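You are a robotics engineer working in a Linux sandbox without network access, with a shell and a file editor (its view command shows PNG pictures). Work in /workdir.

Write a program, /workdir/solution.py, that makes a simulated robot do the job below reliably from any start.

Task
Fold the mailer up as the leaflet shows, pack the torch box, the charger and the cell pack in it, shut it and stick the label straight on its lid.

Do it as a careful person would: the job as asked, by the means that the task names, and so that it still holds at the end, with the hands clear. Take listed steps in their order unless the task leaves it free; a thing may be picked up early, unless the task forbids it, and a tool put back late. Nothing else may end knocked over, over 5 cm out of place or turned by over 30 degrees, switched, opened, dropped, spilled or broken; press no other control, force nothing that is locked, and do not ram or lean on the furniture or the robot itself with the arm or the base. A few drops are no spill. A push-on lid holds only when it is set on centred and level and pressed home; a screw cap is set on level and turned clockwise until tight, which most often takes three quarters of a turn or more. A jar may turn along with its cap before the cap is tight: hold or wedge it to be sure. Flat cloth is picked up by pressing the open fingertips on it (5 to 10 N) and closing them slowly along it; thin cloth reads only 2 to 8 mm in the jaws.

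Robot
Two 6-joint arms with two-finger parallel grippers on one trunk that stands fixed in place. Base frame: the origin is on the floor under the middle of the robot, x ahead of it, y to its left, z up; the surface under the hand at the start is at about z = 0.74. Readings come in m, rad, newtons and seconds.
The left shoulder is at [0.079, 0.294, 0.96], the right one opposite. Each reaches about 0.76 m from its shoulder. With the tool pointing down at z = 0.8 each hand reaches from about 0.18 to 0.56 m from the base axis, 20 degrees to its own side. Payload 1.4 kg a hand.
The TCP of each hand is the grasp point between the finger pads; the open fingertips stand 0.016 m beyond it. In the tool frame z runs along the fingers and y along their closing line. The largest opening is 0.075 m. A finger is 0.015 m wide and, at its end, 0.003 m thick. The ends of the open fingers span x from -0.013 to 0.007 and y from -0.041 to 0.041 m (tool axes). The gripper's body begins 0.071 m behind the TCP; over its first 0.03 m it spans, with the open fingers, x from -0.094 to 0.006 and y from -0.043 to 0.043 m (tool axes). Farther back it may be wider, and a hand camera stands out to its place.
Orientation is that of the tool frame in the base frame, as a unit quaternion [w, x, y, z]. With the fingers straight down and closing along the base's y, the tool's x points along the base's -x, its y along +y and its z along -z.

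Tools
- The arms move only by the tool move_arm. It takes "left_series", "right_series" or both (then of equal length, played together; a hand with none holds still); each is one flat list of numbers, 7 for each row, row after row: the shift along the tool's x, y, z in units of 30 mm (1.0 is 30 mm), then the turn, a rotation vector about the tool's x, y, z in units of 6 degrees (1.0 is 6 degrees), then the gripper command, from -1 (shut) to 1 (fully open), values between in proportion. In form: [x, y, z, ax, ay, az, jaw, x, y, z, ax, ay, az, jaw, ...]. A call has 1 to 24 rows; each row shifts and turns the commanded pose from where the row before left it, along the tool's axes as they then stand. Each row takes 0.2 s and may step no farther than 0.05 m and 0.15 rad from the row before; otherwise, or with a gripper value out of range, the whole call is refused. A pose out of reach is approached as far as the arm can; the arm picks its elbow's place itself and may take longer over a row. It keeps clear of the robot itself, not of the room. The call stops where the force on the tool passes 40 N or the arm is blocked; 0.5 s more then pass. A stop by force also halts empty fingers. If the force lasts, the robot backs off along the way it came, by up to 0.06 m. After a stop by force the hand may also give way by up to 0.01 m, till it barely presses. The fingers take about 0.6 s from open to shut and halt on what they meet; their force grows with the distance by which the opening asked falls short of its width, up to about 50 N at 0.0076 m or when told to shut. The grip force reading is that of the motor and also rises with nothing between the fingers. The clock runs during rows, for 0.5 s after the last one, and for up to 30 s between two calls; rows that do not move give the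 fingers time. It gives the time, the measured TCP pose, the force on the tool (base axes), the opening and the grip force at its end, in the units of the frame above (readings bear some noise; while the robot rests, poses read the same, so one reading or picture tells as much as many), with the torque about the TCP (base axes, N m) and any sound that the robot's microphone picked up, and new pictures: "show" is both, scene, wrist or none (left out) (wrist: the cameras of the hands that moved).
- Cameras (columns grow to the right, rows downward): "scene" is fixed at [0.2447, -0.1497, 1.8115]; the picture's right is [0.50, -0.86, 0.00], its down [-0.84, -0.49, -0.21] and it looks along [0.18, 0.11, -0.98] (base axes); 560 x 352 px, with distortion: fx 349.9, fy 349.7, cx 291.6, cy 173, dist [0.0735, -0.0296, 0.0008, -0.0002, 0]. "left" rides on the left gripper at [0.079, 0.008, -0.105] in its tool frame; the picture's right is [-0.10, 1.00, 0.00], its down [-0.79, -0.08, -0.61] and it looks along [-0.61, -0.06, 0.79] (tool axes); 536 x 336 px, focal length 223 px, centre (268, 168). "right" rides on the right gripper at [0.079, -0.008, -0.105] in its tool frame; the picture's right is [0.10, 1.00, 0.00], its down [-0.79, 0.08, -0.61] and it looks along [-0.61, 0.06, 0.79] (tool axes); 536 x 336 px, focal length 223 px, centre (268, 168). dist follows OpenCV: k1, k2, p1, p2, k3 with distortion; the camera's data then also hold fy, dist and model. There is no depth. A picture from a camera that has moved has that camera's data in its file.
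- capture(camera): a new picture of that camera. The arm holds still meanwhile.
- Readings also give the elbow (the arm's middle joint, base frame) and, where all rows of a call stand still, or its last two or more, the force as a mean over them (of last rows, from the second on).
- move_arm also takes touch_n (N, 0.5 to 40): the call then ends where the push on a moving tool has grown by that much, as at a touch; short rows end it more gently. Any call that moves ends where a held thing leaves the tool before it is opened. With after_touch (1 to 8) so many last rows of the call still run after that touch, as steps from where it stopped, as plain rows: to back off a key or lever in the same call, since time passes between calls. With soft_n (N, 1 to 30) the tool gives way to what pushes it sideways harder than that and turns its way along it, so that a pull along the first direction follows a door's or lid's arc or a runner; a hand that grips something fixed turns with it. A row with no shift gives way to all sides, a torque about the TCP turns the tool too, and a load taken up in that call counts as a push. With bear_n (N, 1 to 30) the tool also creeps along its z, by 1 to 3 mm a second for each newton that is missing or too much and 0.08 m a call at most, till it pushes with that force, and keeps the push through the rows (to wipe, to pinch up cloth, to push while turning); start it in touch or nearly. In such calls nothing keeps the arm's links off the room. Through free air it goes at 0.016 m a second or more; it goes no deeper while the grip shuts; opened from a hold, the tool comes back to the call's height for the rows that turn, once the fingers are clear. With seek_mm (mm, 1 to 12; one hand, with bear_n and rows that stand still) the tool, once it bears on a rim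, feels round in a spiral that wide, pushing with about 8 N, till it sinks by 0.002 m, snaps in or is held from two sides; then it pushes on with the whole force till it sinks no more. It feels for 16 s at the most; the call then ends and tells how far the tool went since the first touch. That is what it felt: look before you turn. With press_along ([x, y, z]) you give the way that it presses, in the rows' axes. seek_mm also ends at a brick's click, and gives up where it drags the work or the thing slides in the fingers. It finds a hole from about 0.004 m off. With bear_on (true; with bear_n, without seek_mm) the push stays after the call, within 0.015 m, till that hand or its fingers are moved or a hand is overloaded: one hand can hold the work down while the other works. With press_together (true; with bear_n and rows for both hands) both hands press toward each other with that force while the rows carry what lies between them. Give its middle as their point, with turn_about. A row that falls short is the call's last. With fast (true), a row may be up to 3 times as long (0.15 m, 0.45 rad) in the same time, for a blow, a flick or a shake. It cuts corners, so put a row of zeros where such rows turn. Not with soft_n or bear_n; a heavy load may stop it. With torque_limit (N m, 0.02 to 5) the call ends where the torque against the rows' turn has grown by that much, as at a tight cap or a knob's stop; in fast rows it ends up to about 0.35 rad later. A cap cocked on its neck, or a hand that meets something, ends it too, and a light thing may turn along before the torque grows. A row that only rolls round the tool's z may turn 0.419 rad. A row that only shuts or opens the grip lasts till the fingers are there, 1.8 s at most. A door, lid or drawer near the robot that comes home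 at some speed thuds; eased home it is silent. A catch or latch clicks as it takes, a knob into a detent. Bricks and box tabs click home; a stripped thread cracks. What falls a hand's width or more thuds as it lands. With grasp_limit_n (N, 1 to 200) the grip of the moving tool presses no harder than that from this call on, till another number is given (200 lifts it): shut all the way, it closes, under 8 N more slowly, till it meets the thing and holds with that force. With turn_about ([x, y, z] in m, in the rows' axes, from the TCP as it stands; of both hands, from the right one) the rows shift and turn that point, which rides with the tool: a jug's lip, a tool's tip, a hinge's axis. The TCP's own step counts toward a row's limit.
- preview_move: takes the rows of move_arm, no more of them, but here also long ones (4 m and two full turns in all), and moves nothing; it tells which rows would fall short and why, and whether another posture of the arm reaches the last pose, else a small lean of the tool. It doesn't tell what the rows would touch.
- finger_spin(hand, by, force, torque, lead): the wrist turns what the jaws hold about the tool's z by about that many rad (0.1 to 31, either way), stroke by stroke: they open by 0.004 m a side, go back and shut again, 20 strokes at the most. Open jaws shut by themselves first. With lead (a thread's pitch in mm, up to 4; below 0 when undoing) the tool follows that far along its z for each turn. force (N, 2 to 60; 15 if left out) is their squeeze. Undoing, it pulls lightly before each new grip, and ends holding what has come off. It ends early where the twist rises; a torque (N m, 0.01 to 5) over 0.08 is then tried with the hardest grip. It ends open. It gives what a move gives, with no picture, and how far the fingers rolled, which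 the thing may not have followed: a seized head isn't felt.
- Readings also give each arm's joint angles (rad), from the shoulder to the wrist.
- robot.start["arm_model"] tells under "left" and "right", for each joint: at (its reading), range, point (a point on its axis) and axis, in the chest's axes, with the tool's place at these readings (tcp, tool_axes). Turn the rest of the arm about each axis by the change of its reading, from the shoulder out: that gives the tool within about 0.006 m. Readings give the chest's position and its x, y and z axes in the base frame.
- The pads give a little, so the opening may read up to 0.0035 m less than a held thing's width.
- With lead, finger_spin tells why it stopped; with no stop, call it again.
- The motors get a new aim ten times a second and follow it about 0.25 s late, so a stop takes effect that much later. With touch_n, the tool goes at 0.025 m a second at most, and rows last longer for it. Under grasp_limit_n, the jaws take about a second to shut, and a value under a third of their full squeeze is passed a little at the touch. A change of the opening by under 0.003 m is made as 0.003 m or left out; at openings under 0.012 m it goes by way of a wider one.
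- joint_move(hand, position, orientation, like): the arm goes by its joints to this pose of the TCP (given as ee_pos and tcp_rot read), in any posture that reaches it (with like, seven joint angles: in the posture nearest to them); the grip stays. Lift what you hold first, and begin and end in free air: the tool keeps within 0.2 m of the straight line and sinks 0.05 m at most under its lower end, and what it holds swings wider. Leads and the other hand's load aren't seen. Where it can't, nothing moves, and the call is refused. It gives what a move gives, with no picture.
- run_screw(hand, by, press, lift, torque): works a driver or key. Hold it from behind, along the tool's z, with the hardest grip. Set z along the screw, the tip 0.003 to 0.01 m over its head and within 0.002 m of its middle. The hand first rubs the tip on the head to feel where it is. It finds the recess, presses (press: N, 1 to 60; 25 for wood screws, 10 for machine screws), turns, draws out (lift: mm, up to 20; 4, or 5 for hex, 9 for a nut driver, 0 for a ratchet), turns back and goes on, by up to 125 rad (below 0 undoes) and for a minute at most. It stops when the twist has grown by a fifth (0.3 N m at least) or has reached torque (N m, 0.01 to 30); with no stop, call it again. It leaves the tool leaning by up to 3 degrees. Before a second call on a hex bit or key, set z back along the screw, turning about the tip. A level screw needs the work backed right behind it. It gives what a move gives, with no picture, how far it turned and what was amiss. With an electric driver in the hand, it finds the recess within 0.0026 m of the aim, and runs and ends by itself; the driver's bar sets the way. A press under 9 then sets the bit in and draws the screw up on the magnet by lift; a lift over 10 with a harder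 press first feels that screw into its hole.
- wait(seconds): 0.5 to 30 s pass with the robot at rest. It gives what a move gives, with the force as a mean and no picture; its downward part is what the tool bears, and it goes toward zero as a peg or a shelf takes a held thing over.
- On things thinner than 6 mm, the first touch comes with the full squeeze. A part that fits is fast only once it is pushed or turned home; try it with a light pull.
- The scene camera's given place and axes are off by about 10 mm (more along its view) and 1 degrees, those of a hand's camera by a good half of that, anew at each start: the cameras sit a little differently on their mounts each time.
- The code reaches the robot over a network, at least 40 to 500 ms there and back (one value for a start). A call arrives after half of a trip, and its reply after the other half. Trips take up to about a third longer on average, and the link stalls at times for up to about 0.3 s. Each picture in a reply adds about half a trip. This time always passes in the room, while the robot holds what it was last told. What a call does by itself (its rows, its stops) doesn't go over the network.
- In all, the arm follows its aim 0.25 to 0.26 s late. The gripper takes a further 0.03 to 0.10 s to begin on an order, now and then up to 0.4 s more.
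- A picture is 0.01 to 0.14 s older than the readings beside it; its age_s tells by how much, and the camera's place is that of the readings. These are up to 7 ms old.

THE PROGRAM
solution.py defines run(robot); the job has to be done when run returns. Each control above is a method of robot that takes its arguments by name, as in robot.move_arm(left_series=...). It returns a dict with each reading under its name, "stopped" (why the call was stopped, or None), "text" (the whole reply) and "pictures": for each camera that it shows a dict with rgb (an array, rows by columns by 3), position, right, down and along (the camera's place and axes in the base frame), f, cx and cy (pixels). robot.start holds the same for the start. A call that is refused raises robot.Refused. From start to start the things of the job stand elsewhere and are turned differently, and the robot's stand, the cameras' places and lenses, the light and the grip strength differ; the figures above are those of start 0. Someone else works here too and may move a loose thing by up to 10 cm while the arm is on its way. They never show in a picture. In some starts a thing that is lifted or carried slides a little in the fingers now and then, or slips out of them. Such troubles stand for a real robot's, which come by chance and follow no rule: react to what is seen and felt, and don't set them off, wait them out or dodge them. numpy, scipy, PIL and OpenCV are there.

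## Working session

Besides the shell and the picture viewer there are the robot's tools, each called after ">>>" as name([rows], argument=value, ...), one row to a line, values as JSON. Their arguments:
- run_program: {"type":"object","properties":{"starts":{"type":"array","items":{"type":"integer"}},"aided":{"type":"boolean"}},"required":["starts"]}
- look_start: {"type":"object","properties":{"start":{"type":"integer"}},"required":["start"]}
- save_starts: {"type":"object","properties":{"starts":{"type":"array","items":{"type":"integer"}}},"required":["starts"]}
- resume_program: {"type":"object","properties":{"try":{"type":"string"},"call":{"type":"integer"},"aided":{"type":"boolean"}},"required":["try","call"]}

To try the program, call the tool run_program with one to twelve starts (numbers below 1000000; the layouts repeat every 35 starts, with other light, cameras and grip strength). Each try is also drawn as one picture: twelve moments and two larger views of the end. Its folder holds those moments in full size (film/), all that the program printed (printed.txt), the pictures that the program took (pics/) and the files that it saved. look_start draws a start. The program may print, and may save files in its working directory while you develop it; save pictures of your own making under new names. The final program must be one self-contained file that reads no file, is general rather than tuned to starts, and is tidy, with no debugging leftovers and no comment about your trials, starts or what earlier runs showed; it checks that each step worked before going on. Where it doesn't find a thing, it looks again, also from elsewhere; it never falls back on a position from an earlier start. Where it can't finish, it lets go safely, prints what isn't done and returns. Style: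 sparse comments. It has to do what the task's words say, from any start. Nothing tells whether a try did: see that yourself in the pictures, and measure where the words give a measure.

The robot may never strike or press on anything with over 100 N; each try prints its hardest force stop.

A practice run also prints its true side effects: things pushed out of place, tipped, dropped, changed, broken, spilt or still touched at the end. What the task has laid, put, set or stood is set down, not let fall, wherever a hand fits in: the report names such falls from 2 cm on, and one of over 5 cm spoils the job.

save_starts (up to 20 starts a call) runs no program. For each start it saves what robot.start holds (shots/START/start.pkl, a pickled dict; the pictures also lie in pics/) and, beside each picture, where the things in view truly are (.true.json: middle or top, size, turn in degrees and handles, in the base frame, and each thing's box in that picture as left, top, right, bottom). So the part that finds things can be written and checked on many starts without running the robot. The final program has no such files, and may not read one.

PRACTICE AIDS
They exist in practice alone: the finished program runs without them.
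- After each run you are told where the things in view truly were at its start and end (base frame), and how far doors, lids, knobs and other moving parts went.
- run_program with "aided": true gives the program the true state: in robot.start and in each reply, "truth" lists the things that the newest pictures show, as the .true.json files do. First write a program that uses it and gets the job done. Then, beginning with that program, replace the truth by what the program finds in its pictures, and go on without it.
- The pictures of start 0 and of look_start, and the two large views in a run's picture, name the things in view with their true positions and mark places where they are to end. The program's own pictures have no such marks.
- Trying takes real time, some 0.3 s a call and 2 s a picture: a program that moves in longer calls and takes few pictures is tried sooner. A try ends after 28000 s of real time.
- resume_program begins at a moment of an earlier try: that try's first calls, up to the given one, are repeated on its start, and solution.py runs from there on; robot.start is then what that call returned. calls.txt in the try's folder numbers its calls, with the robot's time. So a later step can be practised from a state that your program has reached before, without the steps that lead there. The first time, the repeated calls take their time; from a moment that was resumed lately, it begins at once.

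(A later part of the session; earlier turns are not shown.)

```bash
cd /workdir && ls && wc -l *.py | tail -60 && cat b.sh
```

```text
b.sh
cal1.py
cal2.py
calibs.py
cam.py
card.py
clr.py
crop.py
dev.py
devh.py
dry.py
dry2.py
eyes.py
geo.py
hands.py
job.py
job2.py
layouts.pkl
lg.sh
lib.py
m1.py
m2.py
m3.py
m4.py
m5.py
m6.py
mk.sh
mont.py
old
opt1.py
opt2.py
opt3.py
outl.py
pb.py
pics
poses.pkl
pr.sh
rec.py
res.py
resume.py
runs
see.py
shots
sites.py
solution.py
start0
stats.py
t1.py
t2.py
t3.py
t4.py
t5.py
ti.py
tp.py
tp2.py
v
world.py
xl.py
    36 cal1.py
    50 cal2.py
     2 calibs.py
     8 cam.py
    65 card.py
    15 clr.py
     9 crop.py
    39 dev.py
   116 devh.py
    49 dry.py
    56 dry2.py
   224 eyes.py
    16 geo.py
   186 hands.py
   336 job.py
   195 job2.py
   282 lib.py
     4 m1.py
     7 m2.py
    26 m3.py
    29 m4.py
    27 m5.py
     6 m6.py
    14 mont.py
    32 opt1.py
    55 opt2.py
    22 opt3.py
    45 outl.py
    17 pb.py
    20 rec.py
     4 res.py
     2 resume.py
   296 see.py
   159 sites.py
  1953 solution.py
    20 stats.py
    13 t1.py
    20 t2.py
    14 t3.py
    13 t4.py
    12 t5.py
    20 ti.py
    31 tp.py
    15 tp2.py
    86 world.py
    74 xl.py
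  4720 total
#!/bin/bash
# b.sh main.py : builds the dev solution, with cached calibrations
python - <<'P'
import glob,pickle,base64,zlib
C={}
for f in sorted(glob.glob('runs/*/calib.pkl')):
    try: k,v=pickle.load(open(f,'rb')); C[k]=v
    except Exception: pass
open('calibs.py','w').write('\nCALIBS = pickle.loads(zlib.decompress(base64.b64decode(%r)))\n'%base64.b64encode(zlib.compress(pickle.dumps(C))))
P
./mk.sh lib.py card.py see.py world.py eyes.py hands.py sites.py job.py job2.py devh.py calibs.py "$@"
```

```bash
cd /workdir && cat lib.py card.py
```

```text
import numpy as np
import cv2
from scipy.spatial.transform import Rotation as Rot
from scipy.optimize import least_squares, minimize

HANDS = ('left', 'right')
SIDE = {'left': 1, 'right': -1}
OTHER = {'left': 'right', 'right': 'left'}
TABLE = 0.74
TIP, PALM = np.array([0.003, 0, 0.016]), np.array([0.003, 0, -0.071])
DOWN = np.diag([-1., 1., -1.])
EX, EY, EZ = np.eye(3)
rad, deg = np.radians, np.degrees
norm = np.linalg.norm
cv2.setNumThreads(1)


def vec(*a):
    return np.array(a, float)


def unit(v):
    return np.asarray(v, float) / norm(v)


def rot(v):
    return cv2.Rodrigues(np.asarray(v, float))[0]


def rotvec(R):
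    return Rot.from_matrix(R).as_rotvec()


def frame(p, R=np.eye(3)):
    T = np.eye(4)
    T[:3, :3], T[:3, 3] = R, p
    return T


def inv(T):
    return frame(-T[:3, :3].T @ T[:3, 3], T[:3, :3].T)


def apply(T, pts):
    return np.asarray(pts, float) @ T[:3, :3].T + T[:3, 3]


def blend(A, B, s):
    return frame(A[:3, 3] + s * (B[:3, 3] - A[:3, 3]), A[:3, :3] @ rot(s * rotvec(A[:3, :3].T @ B[:3, :3])))


def about(point, turn):
    R = rot(turn)
    return frame(point - R @ point, R)


def twist(x):
    return frame(x[:3], rot(x[3:6]))


def flat(x, y, yaw, z=TABLE):
    return frame([x, y, z], rot(EZ * yaw))


def heading(T):
    return np.arctan2(T[1, 0], T[0, 0])


def spread(A, B):
    """How far a hand's corners lie apart in two poses."""
    corners = vec([0, 0, 0.016], [-0.09, 0, -0.08], [0.09, 0, -0.12])
    return norm(apply(A, corners) - apply(B, corners), axis=1).max()


def wrap(a):
    return (a + np.pi) % (2 * np.pi) - np.pi


def ori(back, lean_back=0, lean_side=0):
    """Fingers down with their slanted side toward `back`, then swung toward it and to its left (degrees)."""
    return rot(EZ * rad(back)) @ rot(EX * rad(lean_side)) @ rot(-EY * rad(lean_back)) @ DOWN


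# Arm geometry; joints are (azimuth, shoulder, elbow, wrist pitch, wrist yaw, roll).
UPPER, FORE, FORE_TILT, WRIST = 0.264, np.hypot(0.245, 0.06), np.arctan2(0.06, 0.245), 0.074
HAND = vec(0.044, 0, 0.1663)
TOOL0 = vec([0, 0, 1], [0, 1, 0], [-1, 0, 0])
Q_LO = vec(-2.5, -1.535, 0.30, -1.535, -1.535, -2.059)
Q_HI = vec(2.5, 2.059, 3.054, 1.535, 1.535, 2.059)


def shoulder(hand):
    return vec(0.06, 0.3 * SIDE[hand], 0.96)


def links(hand, q):
    """Elbow, wrist pitch point, wrist centre and tool frame."""
    A = rot(EZ * q[0])
    a = q[1] + q[2] - np.pi / 2
    elbow = shoulder(hand) + A @ vec(0.02 + UPPER * np.sin(q[1]), 0, UPPER * np.cos(q[1]))
    pitch = elbow + A @ vec(np.cos(a - FORE_TILT), 0, -np.sin(a - FORE_TILT)) * FORE
    R = A @ rot(EY * (a + q[3]))
    centre = pitch + R[:, 0] * WRIST
    R = R @ rot(EZ * q[4]) @ rot(EX * q[5]) @ TOOL0
    return elbow, pitch, centre, frame(centre + R @ HAND, R)


def fk(hand, q):
    return links(hand, q)[3]


def ik(hand, T):
    """Joint angles and their least margin to a limit (below 0: out of reach)."""
    R = T[:3, :3]
    w = T[:3, 3] - R @ HAND - shoulder(hand)
    az = np.arctan2(w[1], w[0])
    M = rot(-EZ * az) @ R @ TOOL0.T
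    yaw = np.arcsin(np.clip(M[1, 0], -1, 1))
    pitch = np.arctan2(-M[2, 0], M[0, 0])
    roll = np.arctan2(-M[1, 2], M[1, 1])
    x = np.hypot(w[0], w[1]) - 0.02 - WRIST * np.cos(pitch)
    z = w[2] + WRIST * np.sin(pitch)
    d = np.hypot(x, z)
    c = (d * d - UPPER ** 2 - FORE ** 2) / (2 * UPPER * FORE)
    bend = np.arccos(np.clip(c, -1, 1))
    q1 = np.arctan2(x, z) - np.arctan2(FORE * np.sin(bend), UPPER + FORE * np.cos(bend))
    q2 = bend + FORE_TILT
    q = vec(az, q1, q2, wrap(pitch - (q1 + q2 - np.pi / 2)), yaw, roll)
    margin = min((q - Q_LO).min(), (Q_HI - q).min())
    return q, min(margin, 6 * (UPPER + FORE - d))


def mounting(hand, flaws):
    return frame(flaws[6:9]) @ about(shoulder(hand), flaws[9:12])


def bent(hand, T, change):
    """The pose T with the joints changed."""
    q = ik(hand, T)[0]
    return fk(hand, q + change) @ inv(fk(hand, q)) @ T


STIFF = vec(80, 80, 80, 10, 10, 10)


def forcing(hand, T, force, point):
    """The command under which the soft arm rests at T while `point` (tool frame) pushes with `force`."""
    q = ik(hand, T)[0]
    J = np.array([apply(fk(hand, q + d), point) - apply(fk(hand, q), point) for d in np.eye(6) * 1e-4]) / 1e-4
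    return bent(hand, T, J @ force / STIFF)


# Balls (x, y, z, radius) that fill the hand and a shut finger, in the tool frame, and the wrist, about its centre.
HAND_BALLS = vec([-10, 32, -82, 15], [-10, 0, -84, 15], [-10, -32, -82, 15], [-86, 33, -80, 13], [-86, 0, -82, 13],
                 [-86, -33, -80, 13], [-48, 0, -98, 33], [-44, 0, -135, 35], [90, 0, -127, 15], [56, 0, -104, 14]) / 1000
FINGER_BALLS = vec([4, 2, 13, 3], [-9, 2, 13, 3], [1, 4, 0, 5], [-22, 4, 0, 4], [0, 6, -16, 7], [-19, 6, -16, 6],
                   [-37, 5, -16, 5], [-3, 9, -35, 9], [-28, 8, -35, 8], [-52, 7, -35, 7], [-6, 12, -58, 12],
                   [-38, 11, -58, 11], [-70, 10, -58, 10]) / 1000
WRIST_BALLS = vec([0, 0, 13, 33], [0, 0, 45, 33], [4, 0, 76, 32], [-22, 0, 72, 32], [-71, 0, 7, 49]) / 1000


def placed(T, balls):
    return np.c_[apply(T, balls[:, :3]), balls[:, 3]]


def body(hand, T, jaw=0):
    """The balls that fill an arm."""
    q = ik(hand, T)[0]
    elbow, pitch, centre, _ = links(hand, q)
    W = frame(centre, rot(EZ * q[0]) @ rot(EY * (q[1] + q[2] + q[3] - np.pi / 2)))
    finger = FINGER_BALLS + [0, jaw / 2, 0, 0]
    fore = [[*(pitch + s * (elbow - pitch)), 0.035] for s in (0.25, 0.5, 0.75, 1)]
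    return np.vstack([placed(T, np.vstack([finger, finger * [1, -1, 1, 1], HAND_BALLS])), placed(W, WRIST_BALLS), fore])


def gap(a, b):
    return (norm(a[..., None, :3] - b[:, :3], axis=-1) - a[..., 3:] - b[:, 3]).min(axis=(-2, -1))


def trunk_gap(T):
    """Room left between a hand and the robot's platform."""
    body, camera = apply(T, [[-0.044, 0, -0.075], [0.079, 0, -0.105]])
    return min(max(body[0] - 0.225, body[2] - 0.97, abs(body[1]) - 0.49), max(camera[0] - 0.2, camera[2] - 0.86),
               *(norm(camera - shoulder(h)) - 0.115 for h in HANDS))


class Stuck(Exception):
    pass


class Rig:
    """Leads the hands by their true poses; `flaws` are the joints' offsets and the shift of each arm's foot."""

    def __init__(self, robot):
        self.robot, self.clicks = robot, 0
        self.note(robot.start)
        self.flaws = {h: np.zeros(12) for h in HANDS}
        self.cmd = {h: self.pose(h) for h in HANDS}
        self.jaw = {h: self.width(h) for h in HANDS}

    def note(self, reply):
        self.last, self.pictures = reply, dict(reply.get('pictures') or {})
        self.clicks += sum(line.count('click') for line in reply['text'].splitlines() if 'heard' in line)
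        return reply

    def wait(self, seconds):
        return self.note(self.robot.wait(seconds=seconds))

    def reading(self, hand):
        w, x, y, z = self.last[hand + '_tcp_rot']
        return frame(self.last[hand + '_ee_pos'], Rot.from_quat([x, y, z, w]).as_matrix())

    def truly(self, hand, T):
        return mounting(hand, self.flaws[hand]) @ bent(hand, T, self.flaws[hand][:6])

    def as_read(self, hand, T):
        return bent(hand, inv(mounting(hand, self.flaws[hand])) @ T, -self.flaws[hand][:6])

    def pose(self, hand):
        return self.truly(hand, self.reading(hand))

    def reach(self, hand, T):
        T = self.as_read(hand, T)
        return min(trunk_gap(T), ik(hand, T)[1] / 5)

    def width(self, hand):
        return self.last[hand + '_width']

    def force(self, hand):
        return np.array(self.last[hand + '_ft_force'])

    def play(self, paths, tries=2, **options):
        """paths: hand -> equally long lists of (pose, opening)."""
        n = len(next(iter(paths.values())))
        size = int(np.ceil(n / np.ceil(n / 24)))
        for i in range(0, n, size):
            call = dict(options)
            for hand, path in paths.items():
                rows, T = [], self.as_read(hand, self.cmd[hand])
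                for U, jaw in path[i:i + size]:
                    D = inv(T) @ self.as_read(hand, U)
                    shift, turn = D[:3, 3], rotvec(D[:3, :3])
                    step = np.r_[shift, turn] / max(1, norm(shift) / 0.049, norm(turn) / 0.149)
                    rows += [*(step[:3] / 0.03), *(deg(step[3:]) / 6), np.clip(jaw / 0.0375 - 1, -1, 1)]
                    T = T @ twist(step)
                call[hand + '_series'] = [float(v) for v in rows]
                self.cmd[hand], self.jaw[hand] = U, jaw
            self.note(self.robot.move_arm(**call))
            if self.last['stopped']:
                self.cmd = {h: self.pose(h) for h in HANDS}
                break
            if 'short by' in self.last['text']:
                off = sum(np.array([spread(T, self.pose(h)) for T, _ in path[i:i + size]]) for h, path in paths.items())
                done = i + len(off) - int(np.argmin(off[::-1]))
                for hand, path in paths.items():
                    self.cmd[hand], self.jaw[hand] = path[done - 1]
                if done < n and tries:
                    return self.play({h: path[done:] for h, path in paths.items()}, tries - 1, **options)
                break
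        return self.last

    def move(self, step=0.03, turn=0.12, rest=0, left=None, right=None, **options):
        """Straight legs through waypoints, each a pose or (pose, opening); two hands keep in step."""
        ways = {h: w if isinstance(w, list) else [w] for h, w in (('left', left), ('right', right)) if w is not None}
        now = {h: (self.cmd[h], self.jaw[h]) for h in ways}
        paths = {h: [] for h in ways}
        for k in range(max(map(len, ways.values()))):
            goal, n = {}, 1
            for h, w in ways.items():
                g = w[min(k, len(w) - 1)]
                goal[h] = g if isinstance(g, tuple) else (g, now[h][1])
                D = inv(now[h][0]) @ goal[h][0]
                n = max(n, int(np.ceil(max(norm(D[:3, 3]) / step, norm(rotvec(D[:3, :3])) / turn))))
            for h in ways:
                paths[h] += [(blend(now[h][0], goal[h][0], (i + 1) / n), goal[h][1]) for i in range(n)]
            now = goal
        for h in ways:
            paths[h] += [now[h]] * rest
        return self.play(paths, **options)

    def go(self, hand, way, **options):
        return self.move(**{hand: way}, **options)


# The mailer: panel -> (parent, hinge point, way out from the hinge, outline), flat, in mm; u is right, v toward the lid.
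def box(u0, u1, v0, v1):
    return [(u0, v0), (u1, v0), (u1, v1), (u0, v1)]


def blank():
    panels = {'floor': (None, (0, 61.5), (0, -1), box(-98.3, 98.3, -61.5, 61.5)),
              'F': ('floor', (0, -61.5), (0, -1), box(-95, 95, -123.5, -61.5)),
              'B': ('floor', (0, 61.5), (0, 1), box(-95, 95, 61.5, 124.2)),
              'lid': ('B', (0, 124.2), (0, 1), box(-87, 87, 124.2, 244)),
              'tuck': ('lid', (0, 244), (0, 1), [(82, 244), (82, 283), (76, 295), (64, 302),
                                                 (-64, 302), (-76, 295), (-82, 283), (-82, 244)])}
    ear = vec([95, 65], [148, 65], [151, 68], [151, 107], [127, 120.5], [95, 123])
    wing = vec([87, 127], [100, 131], [112, 140], [125, 156], [140, 179], [140, 221], [87, 239])
    for s, n in ((-1, 'L'), (1, 'R')):
        for name, parent, outline in ((n + 'o', 'floor', box(98.3, 161.4, -62.5, 62.5)),
                                      (n + 't', n + 'o', box(161.4, 168.1, -60, 60)),
                                      (n + 'i', n + 't', [(168.1, -59), (228.5, -56.5), (228.5, 56.5), (168.1, 59)]),
                                      (f'e{n}B', 'B', ear), (f'e{n}F', 'F', ear * [1, -1]), ('w' + n, 'lid', wing)):
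            outline = np.array(outline, float)
            panels[name] = (parent, (s * outline[0, 0], 0), (s, 0), outline * [s, 1])
    return {k: (p, vec(*h, 1.5) / 1000, np.cross(vec(*d, 0), EZ), np.c_[o, np.full(len(o), 1.5)] / 1000)
            for k, (p, h, d, o) in panels.items()}


PANELS = blank()
NAMES = list(PANELS)


def fold(angles):
    """Each panel's motion from the flat blank, for hinge angles in degrees."""
    out = {None: np.eye(4)}
    for name, (parent, point, axis, _) in PANELS.items():
        out[name] = out[parent] @ about(point, axis * rad(angles.get(name, 0)))
    del out[None]
    return out


def frames(M, angles):
    return M @ np.array(list(fold(angles).values()))


CORNERS = np.array([o[np.linspace(0, len(o) - 0.01, 8).astype(int)] for *_, o in PANELS.values()])
OUTLINES = CORNERS[..., :2]


def card_gap(balls, M, angles):
    """The room between each ball and each panel."""
    back = np.linalg.inv(frames(M, angles))
    p = np.einsum('kij,...j->...ki', back[:, :3, :3], balls[..., :3]) + back[:, :3, 3]
    edge = np.roll(OUTLINES, -1, 1) - OUTLINES
    d = p[..., None, :2] - OUTLINES
    along = np.clip((d * edge).sum(-1) / ((edge * edge).sum(-1) + 1e-12), 0, 1)
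    side = edge[..., 0] * d[..., 1] - edge[..., 1] * d[..., 0]
    outside = (side > 0).any(-1) & (side < 0).any(-1)
    beside = norm(d - along[..., None] * edge, axis=-1).min(-1) * outside
    return np.hypot(beside, p[..., 2] - 0.0015) - 0.0015 - balls[..., 3:]


def block_gap(balls, P, size):
    """The room between each ball and a block that stands at P."""
    p = np.abs(apply(inv(P), balls[..., :3]) - EZ * size[2] / 2) - np.array(size) / 2
    return norm(np.maximum(p, 0), axis=-1) + np.minimum(p[..., :2].max(-1), 0) * (p[..., 2] < 0) - balls[..., 3]
```

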